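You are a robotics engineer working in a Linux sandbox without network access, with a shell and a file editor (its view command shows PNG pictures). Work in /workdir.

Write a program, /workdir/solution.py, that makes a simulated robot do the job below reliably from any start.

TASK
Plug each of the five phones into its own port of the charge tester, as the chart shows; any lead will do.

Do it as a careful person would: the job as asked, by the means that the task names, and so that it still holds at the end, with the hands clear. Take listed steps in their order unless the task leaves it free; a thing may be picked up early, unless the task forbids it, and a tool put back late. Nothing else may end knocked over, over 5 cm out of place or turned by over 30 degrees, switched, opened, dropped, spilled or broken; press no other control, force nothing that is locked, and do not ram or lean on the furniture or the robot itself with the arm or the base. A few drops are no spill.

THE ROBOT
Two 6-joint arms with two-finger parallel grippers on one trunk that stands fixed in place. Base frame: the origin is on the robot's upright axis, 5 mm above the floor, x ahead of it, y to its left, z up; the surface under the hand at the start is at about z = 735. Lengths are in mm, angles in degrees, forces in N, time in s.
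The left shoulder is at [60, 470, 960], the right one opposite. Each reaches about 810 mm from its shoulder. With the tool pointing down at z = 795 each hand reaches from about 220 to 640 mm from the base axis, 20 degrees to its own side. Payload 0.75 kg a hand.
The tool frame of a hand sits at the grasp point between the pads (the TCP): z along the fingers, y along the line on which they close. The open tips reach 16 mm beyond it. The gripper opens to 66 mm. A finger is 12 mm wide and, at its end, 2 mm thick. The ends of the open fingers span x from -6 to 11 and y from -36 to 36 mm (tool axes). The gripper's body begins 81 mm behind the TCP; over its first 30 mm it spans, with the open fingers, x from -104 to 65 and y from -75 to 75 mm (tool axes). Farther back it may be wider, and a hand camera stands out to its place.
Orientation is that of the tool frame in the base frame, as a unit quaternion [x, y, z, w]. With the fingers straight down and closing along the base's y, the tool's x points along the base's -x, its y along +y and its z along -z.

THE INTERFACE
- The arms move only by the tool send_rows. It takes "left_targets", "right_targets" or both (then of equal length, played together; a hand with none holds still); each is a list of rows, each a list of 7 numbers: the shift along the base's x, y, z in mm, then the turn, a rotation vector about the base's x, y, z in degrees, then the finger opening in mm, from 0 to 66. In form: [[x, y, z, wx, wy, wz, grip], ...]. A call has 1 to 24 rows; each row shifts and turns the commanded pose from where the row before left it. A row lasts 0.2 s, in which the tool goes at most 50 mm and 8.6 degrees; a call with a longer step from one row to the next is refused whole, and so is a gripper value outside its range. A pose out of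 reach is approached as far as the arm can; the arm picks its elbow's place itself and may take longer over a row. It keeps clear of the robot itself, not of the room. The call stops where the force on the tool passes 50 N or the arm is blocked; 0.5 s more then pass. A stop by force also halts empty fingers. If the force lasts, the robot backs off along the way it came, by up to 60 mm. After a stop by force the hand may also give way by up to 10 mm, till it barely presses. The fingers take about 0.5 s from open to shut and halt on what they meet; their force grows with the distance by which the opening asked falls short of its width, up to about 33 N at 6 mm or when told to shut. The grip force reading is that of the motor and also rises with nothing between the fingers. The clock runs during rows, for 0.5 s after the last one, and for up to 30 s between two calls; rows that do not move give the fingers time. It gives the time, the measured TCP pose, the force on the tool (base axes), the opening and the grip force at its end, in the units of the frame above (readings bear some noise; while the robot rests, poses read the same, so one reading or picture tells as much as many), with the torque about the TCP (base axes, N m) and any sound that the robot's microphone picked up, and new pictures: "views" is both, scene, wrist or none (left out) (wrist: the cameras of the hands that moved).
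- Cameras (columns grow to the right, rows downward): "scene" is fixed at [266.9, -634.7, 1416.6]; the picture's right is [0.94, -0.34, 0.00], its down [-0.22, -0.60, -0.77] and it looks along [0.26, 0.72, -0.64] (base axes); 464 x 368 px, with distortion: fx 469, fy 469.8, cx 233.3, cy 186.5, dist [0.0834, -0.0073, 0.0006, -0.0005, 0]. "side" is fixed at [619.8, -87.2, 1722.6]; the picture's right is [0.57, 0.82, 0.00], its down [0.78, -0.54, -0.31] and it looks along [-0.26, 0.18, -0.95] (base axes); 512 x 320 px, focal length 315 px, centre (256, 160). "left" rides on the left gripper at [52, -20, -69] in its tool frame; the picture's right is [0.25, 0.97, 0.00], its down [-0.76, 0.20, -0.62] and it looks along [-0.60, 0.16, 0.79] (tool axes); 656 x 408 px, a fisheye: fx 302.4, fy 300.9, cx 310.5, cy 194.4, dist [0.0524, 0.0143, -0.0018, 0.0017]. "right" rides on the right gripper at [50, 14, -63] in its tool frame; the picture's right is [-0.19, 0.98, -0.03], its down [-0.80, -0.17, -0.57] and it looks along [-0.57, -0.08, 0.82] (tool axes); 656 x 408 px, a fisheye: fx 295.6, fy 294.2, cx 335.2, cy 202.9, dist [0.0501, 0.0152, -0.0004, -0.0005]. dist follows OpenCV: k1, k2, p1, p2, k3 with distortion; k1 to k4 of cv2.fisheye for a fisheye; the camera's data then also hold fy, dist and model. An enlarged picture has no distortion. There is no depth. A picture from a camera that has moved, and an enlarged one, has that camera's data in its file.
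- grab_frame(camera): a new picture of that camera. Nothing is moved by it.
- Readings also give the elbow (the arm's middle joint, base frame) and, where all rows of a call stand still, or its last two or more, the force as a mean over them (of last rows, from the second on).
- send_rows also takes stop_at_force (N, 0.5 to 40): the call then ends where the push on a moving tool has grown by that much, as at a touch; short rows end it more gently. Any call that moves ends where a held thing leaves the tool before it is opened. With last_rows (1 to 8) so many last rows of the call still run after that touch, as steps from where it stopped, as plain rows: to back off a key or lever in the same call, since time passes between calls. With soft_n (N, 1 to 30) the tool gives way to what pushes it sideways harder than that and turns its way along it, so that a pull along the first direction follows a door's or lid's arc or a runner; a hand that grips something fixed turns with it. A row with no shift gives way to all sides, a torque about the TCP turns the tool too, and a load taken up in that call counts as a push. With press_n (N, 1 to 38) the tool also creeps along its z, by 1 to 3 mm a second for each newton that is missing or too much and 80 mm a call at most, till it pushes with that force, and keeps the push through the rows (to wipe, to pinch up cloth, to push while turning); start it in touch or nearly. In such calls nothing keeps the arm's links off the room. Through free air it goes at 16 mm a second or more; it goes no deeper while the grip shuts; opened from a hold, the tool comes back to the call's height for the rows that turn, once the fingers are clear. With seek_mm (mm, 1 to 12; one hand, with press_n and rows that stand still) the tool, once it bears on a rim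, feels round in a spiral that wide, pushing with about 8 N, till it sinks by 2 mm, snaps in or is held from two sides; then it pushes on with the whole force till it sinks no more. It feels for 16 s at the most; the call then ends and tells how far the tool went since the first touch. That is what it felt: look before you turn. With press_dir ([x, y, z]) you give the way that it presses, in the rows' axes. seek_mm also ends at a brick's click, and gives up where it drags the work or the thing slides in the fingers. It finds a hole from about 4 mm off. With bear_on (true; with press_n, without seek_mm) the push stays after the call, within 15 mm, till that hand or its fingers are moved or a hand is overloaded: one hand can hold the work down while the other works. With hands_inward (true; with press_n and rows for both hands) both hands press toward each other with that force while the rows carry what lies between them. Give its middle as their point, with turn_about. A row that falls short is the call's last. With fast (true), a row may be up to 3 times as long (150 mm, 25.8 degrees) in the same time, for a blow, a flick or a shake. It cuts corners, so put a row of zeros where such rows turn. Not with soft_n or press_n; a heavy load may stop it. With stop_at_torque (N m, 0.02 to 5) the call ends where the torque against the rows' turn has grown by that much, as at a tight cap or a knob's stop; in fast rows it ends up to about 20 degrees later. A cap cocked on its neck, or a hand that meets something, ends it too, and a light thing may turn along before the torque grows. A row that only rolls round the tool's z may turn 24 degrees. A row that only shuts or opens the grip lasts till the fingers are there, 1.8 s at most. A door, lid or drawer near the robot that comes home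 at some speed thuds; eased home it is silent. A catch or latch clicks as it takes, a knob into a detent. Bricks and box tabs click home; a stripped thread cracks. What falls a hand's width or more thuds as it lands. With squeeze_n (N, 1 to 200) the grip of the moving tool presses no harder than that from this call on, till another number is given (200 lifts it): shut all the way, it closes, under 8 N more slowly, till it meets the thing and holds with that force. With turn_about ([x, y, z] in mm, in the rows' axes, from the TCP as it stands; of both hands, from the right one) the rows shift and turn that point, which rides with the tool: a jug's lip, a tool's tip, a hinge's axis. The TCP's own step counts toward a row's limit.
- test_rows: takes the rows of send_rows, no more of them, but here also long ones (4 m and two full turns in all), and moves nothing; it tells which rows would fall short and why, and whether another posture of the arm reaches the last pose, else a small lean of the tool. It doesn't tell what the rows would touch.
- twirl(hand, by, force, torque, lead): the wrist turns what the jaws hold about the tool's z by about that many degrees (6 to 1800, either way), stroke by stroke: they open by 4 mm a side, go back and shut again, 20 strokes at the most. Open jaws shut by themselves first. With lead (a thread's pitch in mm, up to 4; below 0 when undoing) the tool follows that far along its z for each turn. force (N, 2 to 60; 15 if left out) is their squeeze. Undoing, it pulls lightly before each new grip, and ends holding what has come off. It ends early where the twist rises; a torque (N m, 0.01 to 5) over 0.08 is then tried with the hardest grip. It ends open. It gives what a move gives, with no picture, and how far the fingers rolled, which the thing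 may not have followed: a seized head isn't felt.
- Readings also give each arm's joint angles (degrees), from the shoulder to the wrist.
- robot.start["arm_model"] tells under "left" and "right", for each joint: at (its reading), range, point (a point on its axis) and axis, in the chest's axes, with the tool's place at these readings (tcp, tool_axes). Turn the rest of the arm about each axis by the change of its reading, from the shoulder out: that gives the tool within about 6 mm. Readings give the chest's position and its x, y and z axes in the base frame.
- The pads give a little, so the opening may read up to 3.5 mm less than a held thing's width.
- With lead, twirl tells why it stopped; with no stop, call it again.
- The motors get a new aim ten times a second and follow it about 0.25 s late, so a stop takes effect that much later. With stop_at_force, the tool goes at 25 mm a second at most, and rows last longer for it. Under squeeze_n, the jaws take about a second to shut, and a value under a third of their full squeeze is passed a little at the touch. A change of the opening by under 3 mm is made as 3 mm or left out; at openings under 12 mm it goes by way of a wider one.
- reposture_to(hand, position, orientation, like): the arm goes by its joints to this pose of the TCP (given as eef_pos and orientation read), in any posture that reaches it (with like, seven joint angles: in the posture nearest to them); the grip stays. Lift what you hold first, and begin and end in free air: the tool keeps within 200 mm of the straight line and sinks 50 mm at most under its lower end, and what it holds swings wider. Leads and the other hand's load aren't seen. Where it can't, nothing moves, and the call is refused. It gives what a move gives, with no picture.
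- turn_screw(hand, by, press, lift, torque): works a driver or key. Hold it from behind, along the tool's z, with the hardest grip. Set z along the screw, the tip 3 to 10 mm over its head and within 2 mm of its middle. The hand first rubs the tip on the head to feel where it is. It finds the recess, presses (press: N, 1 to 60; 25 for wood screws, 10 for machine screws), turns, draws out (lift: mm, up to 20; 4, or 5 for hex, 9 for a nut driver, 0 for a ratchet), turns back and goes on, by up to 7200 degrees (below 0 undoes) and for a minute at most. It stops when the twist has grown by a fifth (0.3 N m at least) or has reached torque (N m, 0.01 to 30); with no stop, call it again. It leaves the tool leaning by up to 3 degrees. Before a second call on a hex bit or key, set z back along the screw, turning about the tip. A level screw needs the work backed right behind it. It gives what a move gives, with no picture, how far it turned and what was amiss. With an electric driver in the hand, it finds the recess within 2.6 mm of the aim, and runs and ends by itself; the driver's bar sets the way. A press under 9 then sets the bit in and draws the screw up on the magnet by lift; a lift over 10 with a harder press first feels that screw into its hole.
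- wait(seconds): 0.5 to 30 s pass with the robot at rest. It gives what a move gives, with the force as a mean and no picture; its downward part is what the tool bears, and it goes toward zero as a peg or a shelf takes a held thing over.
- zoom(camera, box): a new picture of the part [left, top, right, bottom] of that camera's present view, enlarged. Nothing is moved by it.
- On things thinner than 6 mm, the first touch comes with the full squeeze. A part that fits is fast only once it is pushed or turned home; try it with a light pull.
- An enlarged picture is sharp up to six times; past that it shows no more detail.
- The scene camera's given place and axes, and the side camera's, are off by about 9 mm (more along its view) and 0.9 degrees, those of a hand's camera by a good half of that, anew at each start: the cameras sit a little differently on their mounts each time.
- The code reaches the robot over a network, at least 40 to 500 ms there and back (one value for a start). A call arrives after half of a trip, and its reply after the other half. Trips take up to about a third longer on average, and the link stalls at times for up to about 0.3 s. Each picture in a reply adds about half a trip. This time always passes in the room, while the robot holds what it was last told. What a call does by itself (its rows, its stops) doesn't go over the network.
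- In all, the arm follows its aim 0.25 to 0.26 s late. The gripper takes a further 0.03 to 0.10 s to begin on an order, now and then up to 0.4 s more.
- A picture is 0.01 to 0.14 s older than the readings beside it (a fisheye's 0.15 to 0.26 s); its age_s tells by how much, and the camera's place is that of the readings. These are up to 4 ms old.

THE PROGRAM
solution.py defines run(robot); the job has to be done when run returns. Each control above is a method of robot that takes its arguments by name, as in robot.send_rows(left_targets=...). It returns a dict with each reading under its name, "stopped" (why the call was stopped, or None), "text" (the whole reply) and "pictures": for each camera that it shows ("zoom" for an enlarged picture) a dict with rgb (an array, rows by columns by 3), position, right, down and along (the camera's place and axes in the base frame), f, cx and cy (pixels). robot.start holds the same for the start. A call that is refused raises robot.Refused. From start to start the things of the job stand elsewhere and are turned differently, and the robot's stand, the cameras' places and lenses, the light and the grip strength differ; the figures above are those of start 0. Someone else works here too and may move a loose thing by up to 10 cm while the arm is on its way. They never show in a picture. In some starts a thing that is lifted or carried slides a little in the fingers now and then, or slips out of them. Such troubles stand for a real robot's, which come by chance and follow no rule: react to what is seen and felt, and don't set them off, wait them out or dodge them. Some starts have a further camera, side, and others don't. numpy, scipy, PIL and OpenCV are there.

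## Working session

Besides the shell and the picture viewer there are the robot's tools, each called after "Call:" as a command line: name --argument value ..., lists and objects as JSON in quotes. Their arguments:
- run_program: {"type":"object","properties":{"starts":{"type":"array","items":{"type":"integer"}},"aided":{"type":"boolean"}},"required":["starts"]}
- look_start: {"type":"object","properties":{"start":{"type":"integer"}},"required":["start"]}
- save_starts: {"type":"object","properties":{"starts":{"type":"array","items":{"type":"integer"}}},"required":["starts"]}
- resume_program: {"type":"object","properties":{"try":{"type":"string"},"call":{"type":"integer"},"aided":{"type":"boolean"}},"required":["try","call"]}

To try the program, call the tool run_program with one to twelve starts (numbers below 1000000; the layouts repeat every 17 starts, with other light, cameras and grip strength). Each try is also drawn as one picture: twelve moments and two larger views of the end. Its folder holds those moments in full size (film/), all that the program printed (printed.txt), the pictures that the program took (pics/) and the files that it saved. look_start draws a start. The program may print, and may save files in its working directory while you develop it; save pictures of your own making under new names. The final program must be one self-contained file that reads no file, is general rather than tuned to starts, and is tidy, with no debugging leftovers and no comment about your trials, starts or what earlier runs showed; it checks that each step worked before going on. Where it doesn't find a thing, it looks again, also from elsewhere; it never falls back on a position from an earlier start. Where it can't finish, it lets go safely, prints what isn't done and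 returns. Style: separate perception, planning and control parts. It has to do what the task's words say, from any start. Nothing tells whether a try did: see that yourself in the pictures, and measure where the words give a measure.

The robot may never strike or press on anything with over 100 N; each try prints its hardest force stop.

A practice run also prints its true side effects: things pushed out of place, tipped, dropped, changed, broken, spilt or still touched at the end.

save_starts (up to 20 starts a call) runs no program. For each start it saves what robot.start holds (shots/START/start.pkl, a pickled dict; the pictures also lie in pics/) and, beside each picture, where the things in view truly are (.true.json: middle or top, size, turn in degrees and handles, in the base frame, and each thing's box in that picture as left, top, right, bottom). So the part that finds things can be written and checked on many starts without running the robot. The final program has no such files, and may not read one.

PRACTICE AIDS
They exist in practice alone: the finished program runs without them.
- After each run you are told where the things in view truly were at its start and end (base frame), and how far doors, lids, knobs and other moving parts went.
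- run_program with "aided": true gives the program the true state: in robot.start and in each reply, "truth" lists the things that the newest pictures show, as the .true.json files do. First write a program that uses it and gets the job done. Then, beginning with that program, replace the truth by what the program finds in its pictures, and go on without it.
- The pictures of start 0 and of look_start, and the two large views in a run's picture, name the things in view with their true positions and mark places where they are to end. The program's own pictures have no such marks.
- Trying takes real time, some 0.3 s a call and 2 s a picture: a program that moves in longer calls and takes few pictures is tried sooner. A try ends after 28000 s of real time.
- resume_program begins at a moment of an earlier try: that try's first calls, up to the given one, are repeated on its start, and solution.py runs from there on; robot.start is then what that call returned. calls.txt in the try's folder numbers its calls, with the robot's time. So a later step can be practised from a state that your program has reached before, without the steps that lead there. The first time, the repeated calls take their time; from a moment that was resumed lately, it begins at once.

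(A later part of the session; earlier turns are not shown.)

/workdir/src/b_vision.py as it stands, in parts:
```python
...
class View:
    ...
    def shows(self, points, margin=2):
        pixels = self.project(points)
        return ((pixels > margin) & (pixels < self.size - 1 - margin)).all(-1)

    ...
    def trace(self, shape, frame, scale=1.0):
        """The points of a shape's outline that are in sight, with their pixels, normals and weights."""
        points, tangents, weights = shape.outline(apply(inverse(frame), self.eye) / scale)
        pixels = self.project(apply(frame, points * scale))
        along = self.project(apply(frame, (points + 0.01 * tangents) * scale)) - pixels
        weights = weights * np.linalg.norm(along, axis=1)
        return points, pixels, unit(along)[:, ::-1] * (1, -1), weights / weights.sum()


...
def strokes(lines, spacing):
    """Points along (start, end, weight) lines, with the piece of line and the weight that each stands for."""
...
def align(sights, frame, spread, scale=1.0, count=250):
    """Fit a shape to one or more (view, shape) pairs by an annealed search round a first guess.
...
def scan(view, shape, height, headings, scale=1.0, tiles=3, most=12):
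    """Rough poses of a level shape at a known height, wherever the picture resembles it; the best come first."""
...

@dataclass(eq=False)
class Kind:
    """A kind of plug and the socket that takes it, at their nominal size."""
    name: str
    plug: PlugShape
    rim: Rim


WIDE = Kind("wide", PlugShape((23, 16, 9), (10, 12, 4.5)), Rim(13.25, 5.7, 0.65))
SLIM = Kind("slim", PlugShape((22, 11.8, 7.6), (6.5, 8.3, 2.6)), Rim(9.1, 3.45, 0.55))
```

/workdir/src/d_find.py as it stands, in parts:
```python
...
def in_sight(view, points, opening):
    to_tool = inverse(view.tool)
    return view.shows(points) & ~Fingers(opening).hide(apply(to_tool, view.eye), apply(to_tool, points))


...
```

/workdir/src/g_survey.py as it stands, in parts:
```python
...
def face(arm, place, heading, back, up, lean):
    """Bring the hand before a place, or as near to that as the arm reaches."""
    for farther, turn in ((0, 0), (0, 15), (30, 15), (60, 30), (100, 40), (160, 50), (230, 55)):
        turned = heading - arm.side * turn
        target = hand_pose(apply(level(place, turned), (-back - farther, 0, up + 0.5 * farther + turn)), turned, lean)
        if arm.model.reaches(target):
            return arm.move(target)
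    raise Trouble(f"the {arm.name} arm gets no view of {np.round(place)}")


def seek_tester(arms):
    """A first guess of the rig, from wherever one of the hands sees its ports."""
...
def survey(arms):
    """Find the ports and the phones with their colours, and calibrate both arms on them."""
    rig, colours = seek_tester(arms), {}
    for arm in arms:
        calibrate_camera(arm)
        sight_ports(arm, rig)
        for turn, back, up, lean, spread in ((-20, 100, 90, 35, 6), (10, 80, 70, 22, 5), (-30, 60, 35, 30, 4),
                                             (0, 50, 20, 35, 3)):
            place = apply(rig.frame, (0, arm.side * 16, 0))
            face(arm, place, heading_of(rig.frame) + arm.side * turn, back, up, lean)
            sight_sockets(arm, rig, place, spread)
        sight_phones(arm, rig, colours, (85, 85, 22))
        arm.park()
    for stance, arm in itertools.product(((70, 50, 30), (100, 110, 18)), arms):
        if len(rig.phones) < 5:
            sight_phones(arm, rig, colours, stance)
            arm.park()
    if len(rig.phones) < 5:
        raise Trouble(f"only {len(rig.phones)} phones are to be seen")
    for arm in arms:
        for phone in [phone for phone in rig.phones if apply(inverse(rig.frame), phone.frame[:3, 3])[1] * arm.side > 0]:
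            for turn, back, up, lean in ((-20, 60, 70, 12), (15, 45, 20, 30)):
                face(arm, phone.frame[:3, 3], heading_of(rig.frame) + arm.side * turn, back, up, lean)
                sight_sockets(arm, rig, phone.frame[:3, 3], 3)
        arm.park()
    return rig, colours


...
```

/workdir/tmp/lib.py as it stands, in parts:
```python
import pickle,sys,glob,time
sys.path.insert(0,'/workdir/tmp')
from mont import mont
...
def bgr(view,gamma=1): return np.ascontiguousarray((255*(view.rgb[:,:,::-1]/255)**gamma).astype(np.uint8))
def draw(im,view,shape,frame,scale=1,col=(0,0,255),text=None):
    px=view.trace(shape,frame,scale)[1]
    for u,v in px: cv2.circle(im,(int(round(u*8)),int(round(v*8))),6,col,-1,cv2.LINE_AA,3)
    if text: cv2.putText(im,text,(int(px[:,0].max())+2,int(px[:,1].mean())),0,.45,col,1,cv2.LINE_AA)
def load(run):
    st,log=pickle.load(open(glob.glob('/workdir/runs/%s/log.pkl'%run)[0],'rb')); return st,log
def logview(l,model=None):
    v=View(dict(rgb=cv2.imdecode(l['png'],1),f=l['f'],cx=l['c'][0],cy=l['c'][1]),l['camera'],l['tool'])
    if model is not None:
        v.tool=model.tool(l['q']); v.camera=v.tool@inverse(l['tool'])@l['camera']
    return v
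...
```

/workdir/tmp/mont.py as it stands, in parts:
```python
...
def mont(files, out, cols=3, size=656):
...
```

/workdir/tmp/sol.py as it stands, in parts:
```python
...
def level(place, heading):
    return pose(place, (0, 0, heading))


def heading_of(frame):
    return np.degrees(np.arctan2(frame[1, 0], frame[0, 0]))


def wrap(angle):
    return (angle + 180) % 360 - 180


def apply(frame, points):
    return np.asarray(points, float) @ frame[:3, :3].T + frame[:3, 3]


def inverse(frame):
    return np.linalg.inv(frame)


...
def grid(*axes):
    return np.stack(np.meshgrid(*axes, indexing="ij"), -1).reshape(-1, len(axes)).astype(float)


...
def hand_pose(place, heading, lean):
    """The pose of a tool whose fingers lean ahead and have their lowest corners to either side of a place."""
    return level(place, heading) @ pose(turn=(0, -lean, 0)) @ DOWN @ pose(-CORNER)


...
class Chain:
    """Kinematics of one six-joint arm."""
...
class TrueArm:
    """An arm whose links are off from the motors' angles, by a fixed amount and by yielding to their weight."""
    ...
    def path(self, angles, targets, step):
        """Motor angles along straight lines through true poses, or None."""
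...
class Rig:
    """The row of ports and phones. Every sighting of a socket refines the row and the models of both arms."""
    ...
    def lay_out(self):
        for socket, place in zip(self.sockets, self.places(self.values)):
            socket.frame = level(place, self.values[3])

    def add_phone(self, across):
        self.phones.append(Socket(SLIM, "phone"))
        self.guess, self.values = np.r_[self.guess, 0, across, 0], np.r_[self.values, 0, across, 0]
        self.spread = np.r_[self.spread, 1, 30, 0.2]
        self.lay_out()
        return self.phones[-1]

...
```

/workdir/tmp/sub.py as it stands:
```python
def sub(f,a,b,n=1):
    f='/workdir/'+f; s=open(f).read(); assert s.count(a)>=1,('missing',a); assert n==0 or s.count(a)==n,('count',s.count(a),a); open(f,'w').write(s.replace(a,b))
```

```bash
cd /workdir && python3 - <<'E'
import sys; sys.path.insert(0,'/workdir/tmp')
from sub import sub
sub('src/g_survey.py','''    for farther, turn in ((0, 0), (0, 15), (30, 15), (60, 30), (100, 40), (160, 50), (230, 55)):
        turned = heading - arm.side * turn
        target = hand_pose(apply(level(place, turned), (-back - farther, 0, up + 0.5 * farther + turn)), turned, lean)
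''','''    outward = np.degrees(np.arctan2(*(place - arm.chain.points[0])[1::-1]))
    for farther, part, less in ((0, 0, 0), (0, 0, 15), (0, 0.25, 0), (30, 0.3, 0), (60, 0.5, 0), (100, 0.65, 0),
                                (150, 0.8, 0), (200, 0.85, 0), (260, 0.9, 0)):
        turned = heading + part * (outward - heading)
        stance = apply(level(place, turned), (-back - farther, 0, min(up + 0.4 * farther + 50 * part, 170)))
        target = hand_pose(stance, turned, lean - less)
''')
sub('src/g_survey.py','''    rig, colours = seek_tester(arms), {}
''','''    rig, colours = seek_tester(arms), {}
    arms = sorted(arms, key=lambda arm: -arm.side * rig.frame[1, 3])
''')
sub('src/b_vision.py','weights / weights.sum()','weights / weights.clip(0).sum()')
sub('src/b_vision.py','''@dataclass(eq=False)
class Kind:''','''class PlainTopped:
    """A plug's shape for searching: edges along its top count against it, since cords have them."""

    def __init__(self, shape):
        x, y, z = shape.half
        self.shape = shape
        self.top = strokes([((3 - x, across, z), (x - 3, across, z), -0.7) for across in np.linspace(3 - y, y - 3, 3)], 3)

    def outline(self, eye):
        points, tangents, weights = self.shape.outline(eye)
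        weights = weights * (1 + (np.abs(tangents[:, 0]) < 1e-6))
        return tuple(np.concatenate(parts) for parts in zip((points, tangents, weights), self.top))


@dataclass(eq=False)
class Kind:''')
open('src/d_find.py','a').write('''@dataclass(eq=False)
class Plug:
    kind: Kind
    colour: str
    frame: np.ndarray
    merit: float
    view: View

    @property
    def place(self):
        return self.frame[:3, 3]

    def __str__(self):
        return f"{self.colour} {self.kind.name} plug"


def table_colour(view, place):
    spots = grid(np.arange(-45, 46, 5), np.arange(-45, 46, 5), (-4,)) + place
    colours = view.colours(spots)[view.shows(spots)]
    return np.median(colours[colours.sum(1) >= np.percentile(colours.sum(1), 40)], 0)


def colour_name(colour, table):
    hue, saturation, value = cv2.cvtColor(np.float32([[colour / (table + 1)]]), cv2.COLOR_RGB2HSV)[0, 0]
    if saturation < 0.25 or saturation * value < 0.14:
        return "black" if value < 0.66 else "white"
    names = ("red", "orange", "yellow", "green", "blue", "purple", "pink", "red")
    return names[np.searchsorted((12, 40, 75, 195, 247, 305, 345), hue)]


def find_plugs(view, rig):
    """Everything in a view of the table that may be a plug."""
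    plugs = []
    for kind in (WIDE, SLIM):
        shape, scale = PlainTopped(kind.plug), rig.scale(kind)
        x, y, z = kind.plug.half * scale
        top = grid(np.linspace(3 - x, x - 3, 6), np.linspace(2.5 - y, y - 2.5, 5), (z,))
        for frame in scan(view, shape, rig.table + z, np.arange(-180, 180, 10), scale, tiles=4, most=20):
            if apply(inverse(rig.frame), frame[:3, 3])[0] > 60:
                continue
            fit = align([(view, shape)], frame, [1.5, 1.5, 0, 0, 0, 6, 0.015], scale, count=100)
            colours = view.colours(apply(fit.frame, top))
            colour, table = np.median(colours, 0), table_colour(view, fit.place)
            plug = Plug(kind, colour_name(colour, table), fit.frame, fit.quality, view)
            plug.extra = (colour, table, np.percentile(np.linalg.norm(colours - colour, axis=1), 80))
            plugs.append(plug)
    return plugs


''')
E
cat >> tmp/lib.py <<'E'
def logrig(st,log):
    r=[l for l in log if l['kind']=='rig'][0]; M=[TrueArm(Chain(st['arm_model'][h],np.array([0,0,960.]))) for h in ('left','right')]
    for m,e in zip(M,r['errors']): m.errors=e
    rig=Rig(M,np.array([0,1,0.]),np.zeros(3)); [rig.add_phone(0) for _ in range(5)]; rig.values=r['values']; rig.lay_out(); return rig
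def trueplugs(truth):
    out=[];col=None
    for t in truth:
        if 'charging lead' in t['name']: col=t['name'].split()[0].replace('teal','green')
        if 'plug' in t['name']: out.append((col,t['name'].split()[0],np.array(t['centre']),t['yaw']+90,t))
    return out
E
cat > tmp/t8.py <<'E'
from lib import *
rows=[];ims=[]
for run in sorted(glob.glob('runs/01[12]_*')):
    st,log=load(run[5:])
    if not [l for l in log if l['kind']=='rig']: continue
    rig=logrig(st,log); TP=trueplugs(st['truth'])
    for l in log:
        if l.get('tag')!='look_down': continue
        v=logview(l); P=sorted(find_plugs(v,rig),key=lambda p:-p.merit); keep=[]
        for p in P:
            if all(np.linalg.norm(p.place-g.place)>10 for g in keep): keep.append(p)
        im=bgr(v,.8); bad=False; used=set()
        for col,k,c,hd,t in TP:
            if not in_sight(v,c+grid((-20,20),(-20,20),(0,)),66).all(): used|={id(p) for p in keep if np.linalg.norm((p.place-c)[:2])<10}; continue
            m=[p for p in keep if np.linalg.norm((p.place-c)[:2])<10 and p.kind.name==k and abs(wrap(heading_of(p.frame)-hd))<12]
            if not m: print('MISS',run,col,k,c); bad=True; continue
            p=m[0]; used.add(id(p)); hsv=cv2.cvtColor(np.float32([[p.extra[0]/p.extra[1]]]),cv2.COLOR_RGB2HSV)[0,0]
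            rows.append((col,p.merit,p.extra[2],*hsv,*(p.place-c)[:2]))
            if p.colour!=col or p.merit<.45: print('WEAK',run,col,k,p.colour,round(p.merit,2),hsv); bad=True
        for p in keep:
            if id(p) not in used and p.merit>.38: print('FALSE',run,p,round(p.merit,2),p.extra[2].round(),apply(inverse(rig.frame),p.place)); bad=True
            if p.merit>.3: draw(im,v,p.kind.plug,p.frame,rig.scale(p.kind),col=(0,0,255) if p.kind is WIDE else (0,140,0),text='%.2f'%p.merit)
        if bad: ims.append(im)
for col in ('white','black','blue','green','purple'):
    a=np.array([r[1:] for r in rows if r[0]==col]); print(col,len(a),a.min(0),a.max(0))
if ims: mont(ims[:6],'tmp/m.png',3,600)
E
time python3 tmp/t8.py
```

```text
WEAK runs/011_start39 black wide black 0.44 [226.42   0.08   0.32]
MISS runs/011_start42 white wide [423. 367. 752.]
FALSE runs/011_start42 white slim plug 0.4 21.0 [-215.42  145.1   -40.05]
FALSE runs/011_start42 white slim plug 0.38 24.0 [-181.08  169.83  -40.05]
FALSE runs/012_start35 white slim plug 0.4 16.0 [  24.06 -369.44  -38.93]
FALSE runs/012_start35 orange slim plug 0.4 75.0 [  42.84 -375.77  -38.93]
MISS runs/012_start36 white wide [473. 311. 753.]
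FALSE runs/012_start36 white wide plug 0.46 7.0 [-39.02 280.02 -38.38]
MISS runs/012_start36 white wide [473. 311. 753.]
FALSE runs/012_start36 white wide plug 0.53 4.0 [-42.91 277.43 -38.38]
FALSE runs/012_start36 white wide plug 0.4 18.0 [  15.85 -405.4   -38.38]
WEAK runs/012_start38 green wide green 0.41 [178.98   0.54   1.02]
MISS runs/012_start40 purple wide [ 473. -237.  740.]
FALSE runs/012_start40 purple slim plug 0.53 3.0 [ -59.7  -185.88  -37.87]
FALSE runs/012_start40 white slim plug 0.4 87.0 [-18.94 -74.02 -37.87]
WEAK runs/012_start41 white slim white 0.44 [244.72   0.05   1.09]
WEAK runs/012_start41 white wide white 0.43 [263.9   0.    1. ]
FALSE runs/012_start41 black slim plug 0.38 10.0 [ 20.61 327.81 -38.69]
FALSE runs/012_start41 black wide plug 0.41 57.0 [   0.83 -155.17  -37.93]
white 14 [ 0.43  0.87 33.9   0.    1.   -6.72 -0.45] [  0.64  30.61 352.69   0.11   1.48   4.27   6.55]
black 15 [ 0.44  2.18 28.26  0.02  0.15 -6.55 -1.23] [  0.66  40.04 297.65   0.08   0.51   3.05   8.32]
blue 16 [  0.59   2.26 218.8    0.46   0.96  -7.3   -0.95] [  0.7   19.4  224.88   0.72   1.22   1.59   8.57]
green 17 [  0.41   3.13 173.99   0.42   0.79  -5.98  -1.34] [  0.67   8.33 187.25   0.62   1.09   3.47   7.91]
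purple 18 [  0.47   2.07 257.88   0.28   0.81  -6.28  -1.77] [  0.66  62.1  282.19   0.52   1.15   5.1    9.12]
real	1m21.330s
user	1m21.045s
sys	0m0.186s
```

View /workdir/tmp/m.png

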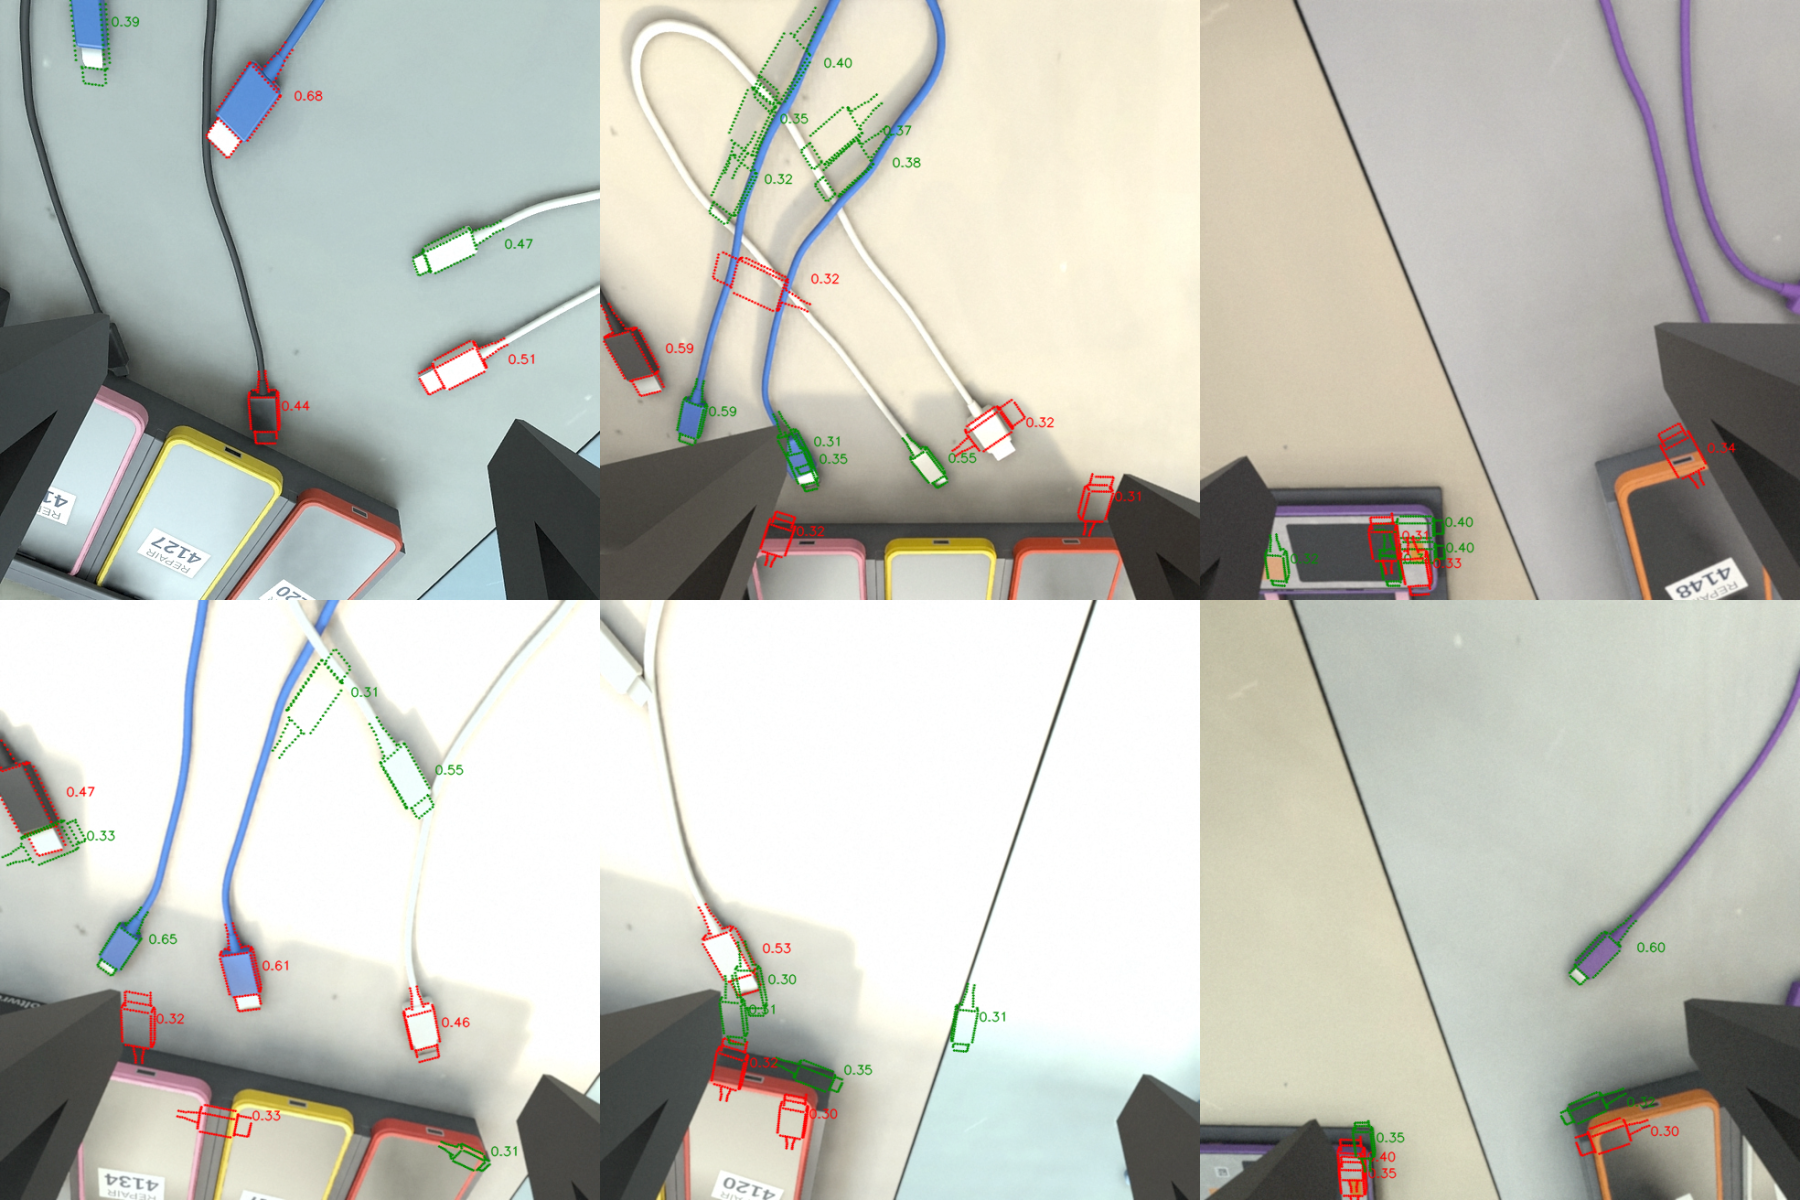

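```bash
cd /workdir && ls -la src dev tmp runs && cat mk.sh && cat src/a_geometry.py
```

```text
dev:
total 60
drwxr-xr-x  2 agent agent 4096 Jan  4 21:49 .
drwxr-xr-x 10 agent agent 4096 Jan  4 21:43 ..
-rw-r--r--  1 agent agent 3076 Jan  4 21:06 base.py
-rw-r--r--  1 agent agent 2448 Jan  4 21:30 ctl.py
-rw-r--r--  1 agent agent 2089 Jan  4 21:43 debug.py
-rw-r--r--  1 agent agent 1110 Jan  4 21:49 e10.py
-rw-r--r--  1 agent agent  591 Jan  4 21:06 e2.py
-rw-r--r--  1 agent agent  918 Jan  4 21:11 e3.py
-rw-r--r--  1 agent agent 1361 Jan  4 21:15 e4.py
-rw-r--r--  1 agent agent 1174 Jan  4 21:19 e5.py
-rw-r--r--  1 agent agent 1191 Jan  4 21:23 e6.py
-rw-r--r--  1 agent agent 1738 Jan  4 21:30 e7.py
-rw-r--r--  1 agent agent 1899 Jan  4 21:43 e8.py
-rw-r--r--  1 agent agent  875 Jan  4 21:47 e9.py
-rw-r--r--  1 agent agent 1165 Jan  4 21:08 kin.py

runs:
total 112
drwxr-xr-x 28 agent agent 4096 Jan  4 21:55 .
drwxr-xr-x 10 agent agent 4096 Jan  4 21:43 ..
drwxr-xr-x  4 agent agent 4096 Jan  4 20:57 002_start0
drwxr-xr-x  4 agent agent 4096 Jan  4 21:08 003_start0
drwxr-xr-x  4 agent agent 4096 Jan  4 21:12 004_start0
drwxr-xr-x  4 agent agent 4096 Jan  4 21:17 005_start0
drwxr-xr-x  4 agent agent 4096 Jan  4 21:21 006_start0
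drwxr-xr-x  4 agent agent 4096 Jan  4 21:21 006_start1
drwxr-xr-x  4 agent agent 4096 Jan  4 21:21 006_start2
drwxr-xr-x  4 agent agent 4096 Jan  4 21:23 007_start17
drwxr-xr-x  4 agent agent 4096 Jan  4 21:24 007_start22
drwxr-xr-x  4 agent agent 4096 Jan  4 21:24 007_start25
drwxr-xr-x  4 agent agent 4096 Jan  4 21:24 007_start28
drwxr-xr-x  4 agent agent 4096 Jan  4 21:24 007_start31
drwxr-xr-x  4 agent agent 4096 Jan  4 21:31 008_start0
drwxr-xr-x  4 agent agent 4096 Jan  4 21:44 009_start0
drwxr-xr-x  4 agent agent 4096 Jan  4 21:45 009_start20
drwxr-xr-x  4 agent agent 4096 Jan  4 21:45 009_start26
drwxr-xr-x  4 agent agent 4096 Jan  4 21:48 010_start0
drwxr-xr-x  4 agent agent 4096 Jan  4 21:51 011_start39
drwxr-xr-x  4 agent agent 4096 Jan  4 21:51 011_start42
drwxr-xr-x  4 agent agent 4096 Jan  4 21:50 011_start45
drwxr-xr-x  4 agent agent 4096 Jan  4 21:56 012_start35
drwxr-xr-x  4 agent agent 4096 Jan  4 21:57 012_start36
drwxr-xr-x  4 agent agent 4096 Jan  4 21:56 012_start38
drwxr-xr-x  4 agent agent 4096 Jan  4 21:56 012_start40
drwxr-xr-x  4 agent agent 4096 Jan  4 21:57 012_start41
drwxr-xr-x  4 agent agent 4096 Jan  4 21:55 012_start45

src:
total 64
drwxr-xr-x  2 agent agent  4096 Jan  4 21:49 .
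drwxr-xr-x 10 agent agent  4096 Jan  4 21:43 ..
-rw-r--r--  1 agent agent  5275 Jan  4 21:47 a_geometry.py
-rw-r--r--  1 agent agent 12825 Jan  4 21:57 b_vision.py
-rw-r--r--  1 agent agent  7009 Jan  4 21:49 c_model.py
-rw-r--r--  1 agent agent  7516 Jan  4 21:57 d_find.py
-rw-r--r--  1 agent agent  6435 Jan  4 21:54 f_arm.py
-rw-r--r--  1 agent agent  6281 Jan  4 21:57 g_survey.py

tmp:
total 12340
drwxr-xr-x  2 agent agent    4096 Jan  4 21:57 .
drwxr-xr-x 10 agent agent    4096 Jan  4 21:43 ..
-rw-r--r--  1 agent agent     785 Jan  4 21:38 a.py
-rw-r--r--  1 agent agent    2774 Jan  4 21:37 fing.py
-rw-r--r--  1 agent agent    2966 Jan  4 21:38 fing2.py
-rw-r--r--  1 agent agent    2569 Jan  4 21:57 lib.py
-rw-r--r--  1 agent agent 2697391 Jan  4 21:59 m.png
-rw-r--r--  1 agent agent     775 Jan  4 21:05 mont.py
-rw-r--r--  1 agent agent   28163 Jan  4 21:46 rig_009_start0.pkl
-rw-r--r--  1 agent agent   27001 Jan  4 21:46 rig_009_start20.pkl
-rw-r--r--  1 agent agent   25970 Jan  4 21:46 rig_009_start26.pkl
-rw-r--r--  1 agent agent   24476 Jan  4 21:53 rig_011_start39.pkl
-rw-r--r--  1 agent agent   23883 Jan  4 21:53 rig_011_start42.pkl
-rw-r--r--  1 agent agent 3347409 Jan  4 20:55 scene0.png
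-rw-r--r--  1 agent agent 3142708 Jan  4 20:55 scene1.png
-rw-r--r--  1 agent agent 2729253 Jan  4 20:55 scene2.png
-rw-r--r--  1 agent agent   45341 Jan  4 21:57 sol.py
-rw-r--r--  1 agent agent     182 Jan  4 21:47 sub.py
-rw-r--r--  1 agent agent     575 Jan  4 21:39 t1.py
-rw-r--r--  1 agent agent    1498 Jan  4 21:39 t2.py
-rw-r--r--  1 agent agent     819 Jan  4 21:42 t3.py
-rw-r--r--  1 agent agent    1508 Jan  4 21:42 t4.py
-rw-r--r--  1 agent agent    2379 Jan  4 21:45 t5.py
-rw-r--r--  1 agent agent    2290 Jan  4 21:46 t6.py
-rw-r--r--  1 agent agent     509 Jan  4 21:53 t7.py
-rw-r--r--  1 agent agent    1713 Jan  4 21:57 t8.py
-rw-r--r--  1 agent agent  457952 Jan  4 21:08 z.png
#!/bin/bash
cd /workdir
if [ -z "$1" ]; then cat src/[a-z]_*.py > solution.py; else cat src/[a-y]_*.py dev/debug.py dev/$1.py > solution.py; fi
python3 -m py_compile solution.py && wc -l solution.py
"""Plug five phones into the ports of a charge tester, as its chart shows.

Lengths are in mm, angles in degrees and forces in N. A pose is a 4 x 4 matrix. The x axis of a plug's or a
socket's pose points the way in which the plug goes in, and its z axis points up.
"""
import itertools
from dataclasses import dataclass, field

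import cv2
import numpy as np
from scipy.optimize import least_squares, linear_sum_assignment
from scipy.spatial import ConvexHull
from scipy.spatial.transform import Rotation


class Trouble(Exception):
    """A step did not work."""


# ======================================================================================================================
# Geometry
# ======================================================================================================================

def unit(v):
    return v / (np.linalg.norm(v, axis=-1, keepdims=True) + 1e-12)


def rotation(vector):
    return Rotation.from_rotvec(np.array(vector, float), degrees=True).as_matrix()


def pose(place=(0, 0, 0), turn=(0, 0, 0)):
    result = np.eye(4)
    result[:3, :3], result[:3, 3] = cv2.Rodrigues(np.radians(np.array(turn, float)))[0], place
    return result


def level(place, heading):
    return pose(place, (0, 0, heading))


def heading_of(frame):
    return np.degrees(np.arctan2(frame[1, 0], frame[0, 0]))


def wrap(angle):
    return (angle + 180) % 360 - 180


def apply(frame, points):
    return np.asarray(points, float) @ frame[:3, :3].T + frame[:3, 3]


def inverse(frame):
    return np.linalg.inv(frame)


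def difference(to, start):
    """The shift and the rotation vector that lead from one pose to another."""
    turn = Rotation.from_matrix(to[:3, :3] @ start[:3, :3].T).as_rotvec(degrees=True)
    return np.r_[to[:3, 3] - start[:3, 3], turn]


def grid(*axes):
    return np.stack(np.meshgrid(*axes, indexing="ij"), -1).reshape(-1, len(axes)).astype(float)


DOWN = pose(turn=(0, 180, 0))
CORNER = np.array([8.0, 0, 16])


def hand_pose(place, heading, lean):
    """The pose of a tool whose fingers lean ahead and have their lowest corners to either side of a place."""
    return level(place, heading) @ pose(turn=(0, -lean, 0)) @ DOWN @ pose(-CORNER)


class Solid:
    """A convex body, given by its corners."""

    def __init__(self, corners):
        self.planes = np.unique(ConvexHull(corners).equations.round(6), axis=0)

    def hides(self, eye, points):
        normals, offsets = self.planes[:, :3], self.planes[:, 3]
        rate = (points - eye) @ normals.T
        crossing = -(normals @ eye + offsets) / np.where(np.abs(rate) < 1e-9, 1e-9, rate)
        enters = np.where(rate < 0, crossing, 0).max(1)
        leaves = np.where(rate < 0, np.inf, crossing).min(1)
        return enters < np.minimum(leaves, 1)

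    def distance(self, points):
        return (points @ self.planes[:, :3].T + self.planes[:, 3]).max(-1)


class Chain:
    """Kinematics of one six-joint arm."""
    JOINTS = [0, 1, 3, 4, 5, 6]

    def __init__(self, model, chest):
        self.zero = np.array(model["at"])[self.JOINTS]
        self.limits = np.array(model["range"])[self.JOINTS]
        self.points = np.array(model["point"])[self.JOINTS] + chest
        self.axes = unit(np.array(model["axis"])[self.JOINTS])
        self.tool = pose(np.array(model["tcp"]) + chest)
        self.tool[:3, :3] = Rotation.from_matrix(np.array(model["tool_axes"]).T).as_matrix()

    def links(self, angles):
        """The tool's pose, and each joint's axis and a point on it."""
        frame, axes, points = np.eye(4), [], []
        for axis, point, change in zip(self.axes, self.points, angles - self.zero):
            axes.append(frame[:3, :3] @ axis)
            points.append(frame[:3, :3] @ point + frame[:3, 3])
            joint = pose(turn=axis * change)
            joint[:3, 3] = point - joint[:3, :3] @ point
            frame = frame @ joint
        return frame @ self.tool, np.array(axes), np.array(points)

    def forward(self, angles):
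        return self.links(angles)[0]

    def jacobian(self, angles, spot=(0, 0, 0)):
        """Shift of a spot in the tool, and turn of the tool, for a degree of each joint."""
        tool, axes, points = self.links(angles)
        return np.vstack([np.radians(np.cross(axes, apply(tool, spot) - points)).T, axes.T])

    def weight(self, angles):
        """The torque (N m) of the arm's own weight on each joint."""
        tool, axes, points = self.links(angles)
        torque = np.zeros(6)
        for mass, place, joints in ((0.75, points[2], 2), (0.45, points[4], 3), (0.85, apply(tool, (8, 0, -90)), 6)):
            torque[:joints] -= 9.81e-3 * mass * np.cross(axes, place - points)[:joints, 2]
        return torque

    def solve(self, target, angles):
        """The joint angles near the given ones that bring the tool to a pose, or None."""
        angles = np.array(angles, float)
        for _ in range(40):
            error = difference(target, self.forward(angles))
            if np.abs(error).max() < 1e-3:
                return angles
            jacobian = self.jacobian(angles)
            step = np.linalg.solve(jacobian.T @ jacobian + 1e-6 * np.eye(6), jacobian.T @ error)
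            angles += step * min(1, 20 / np.abs(step).max())
        return None
```

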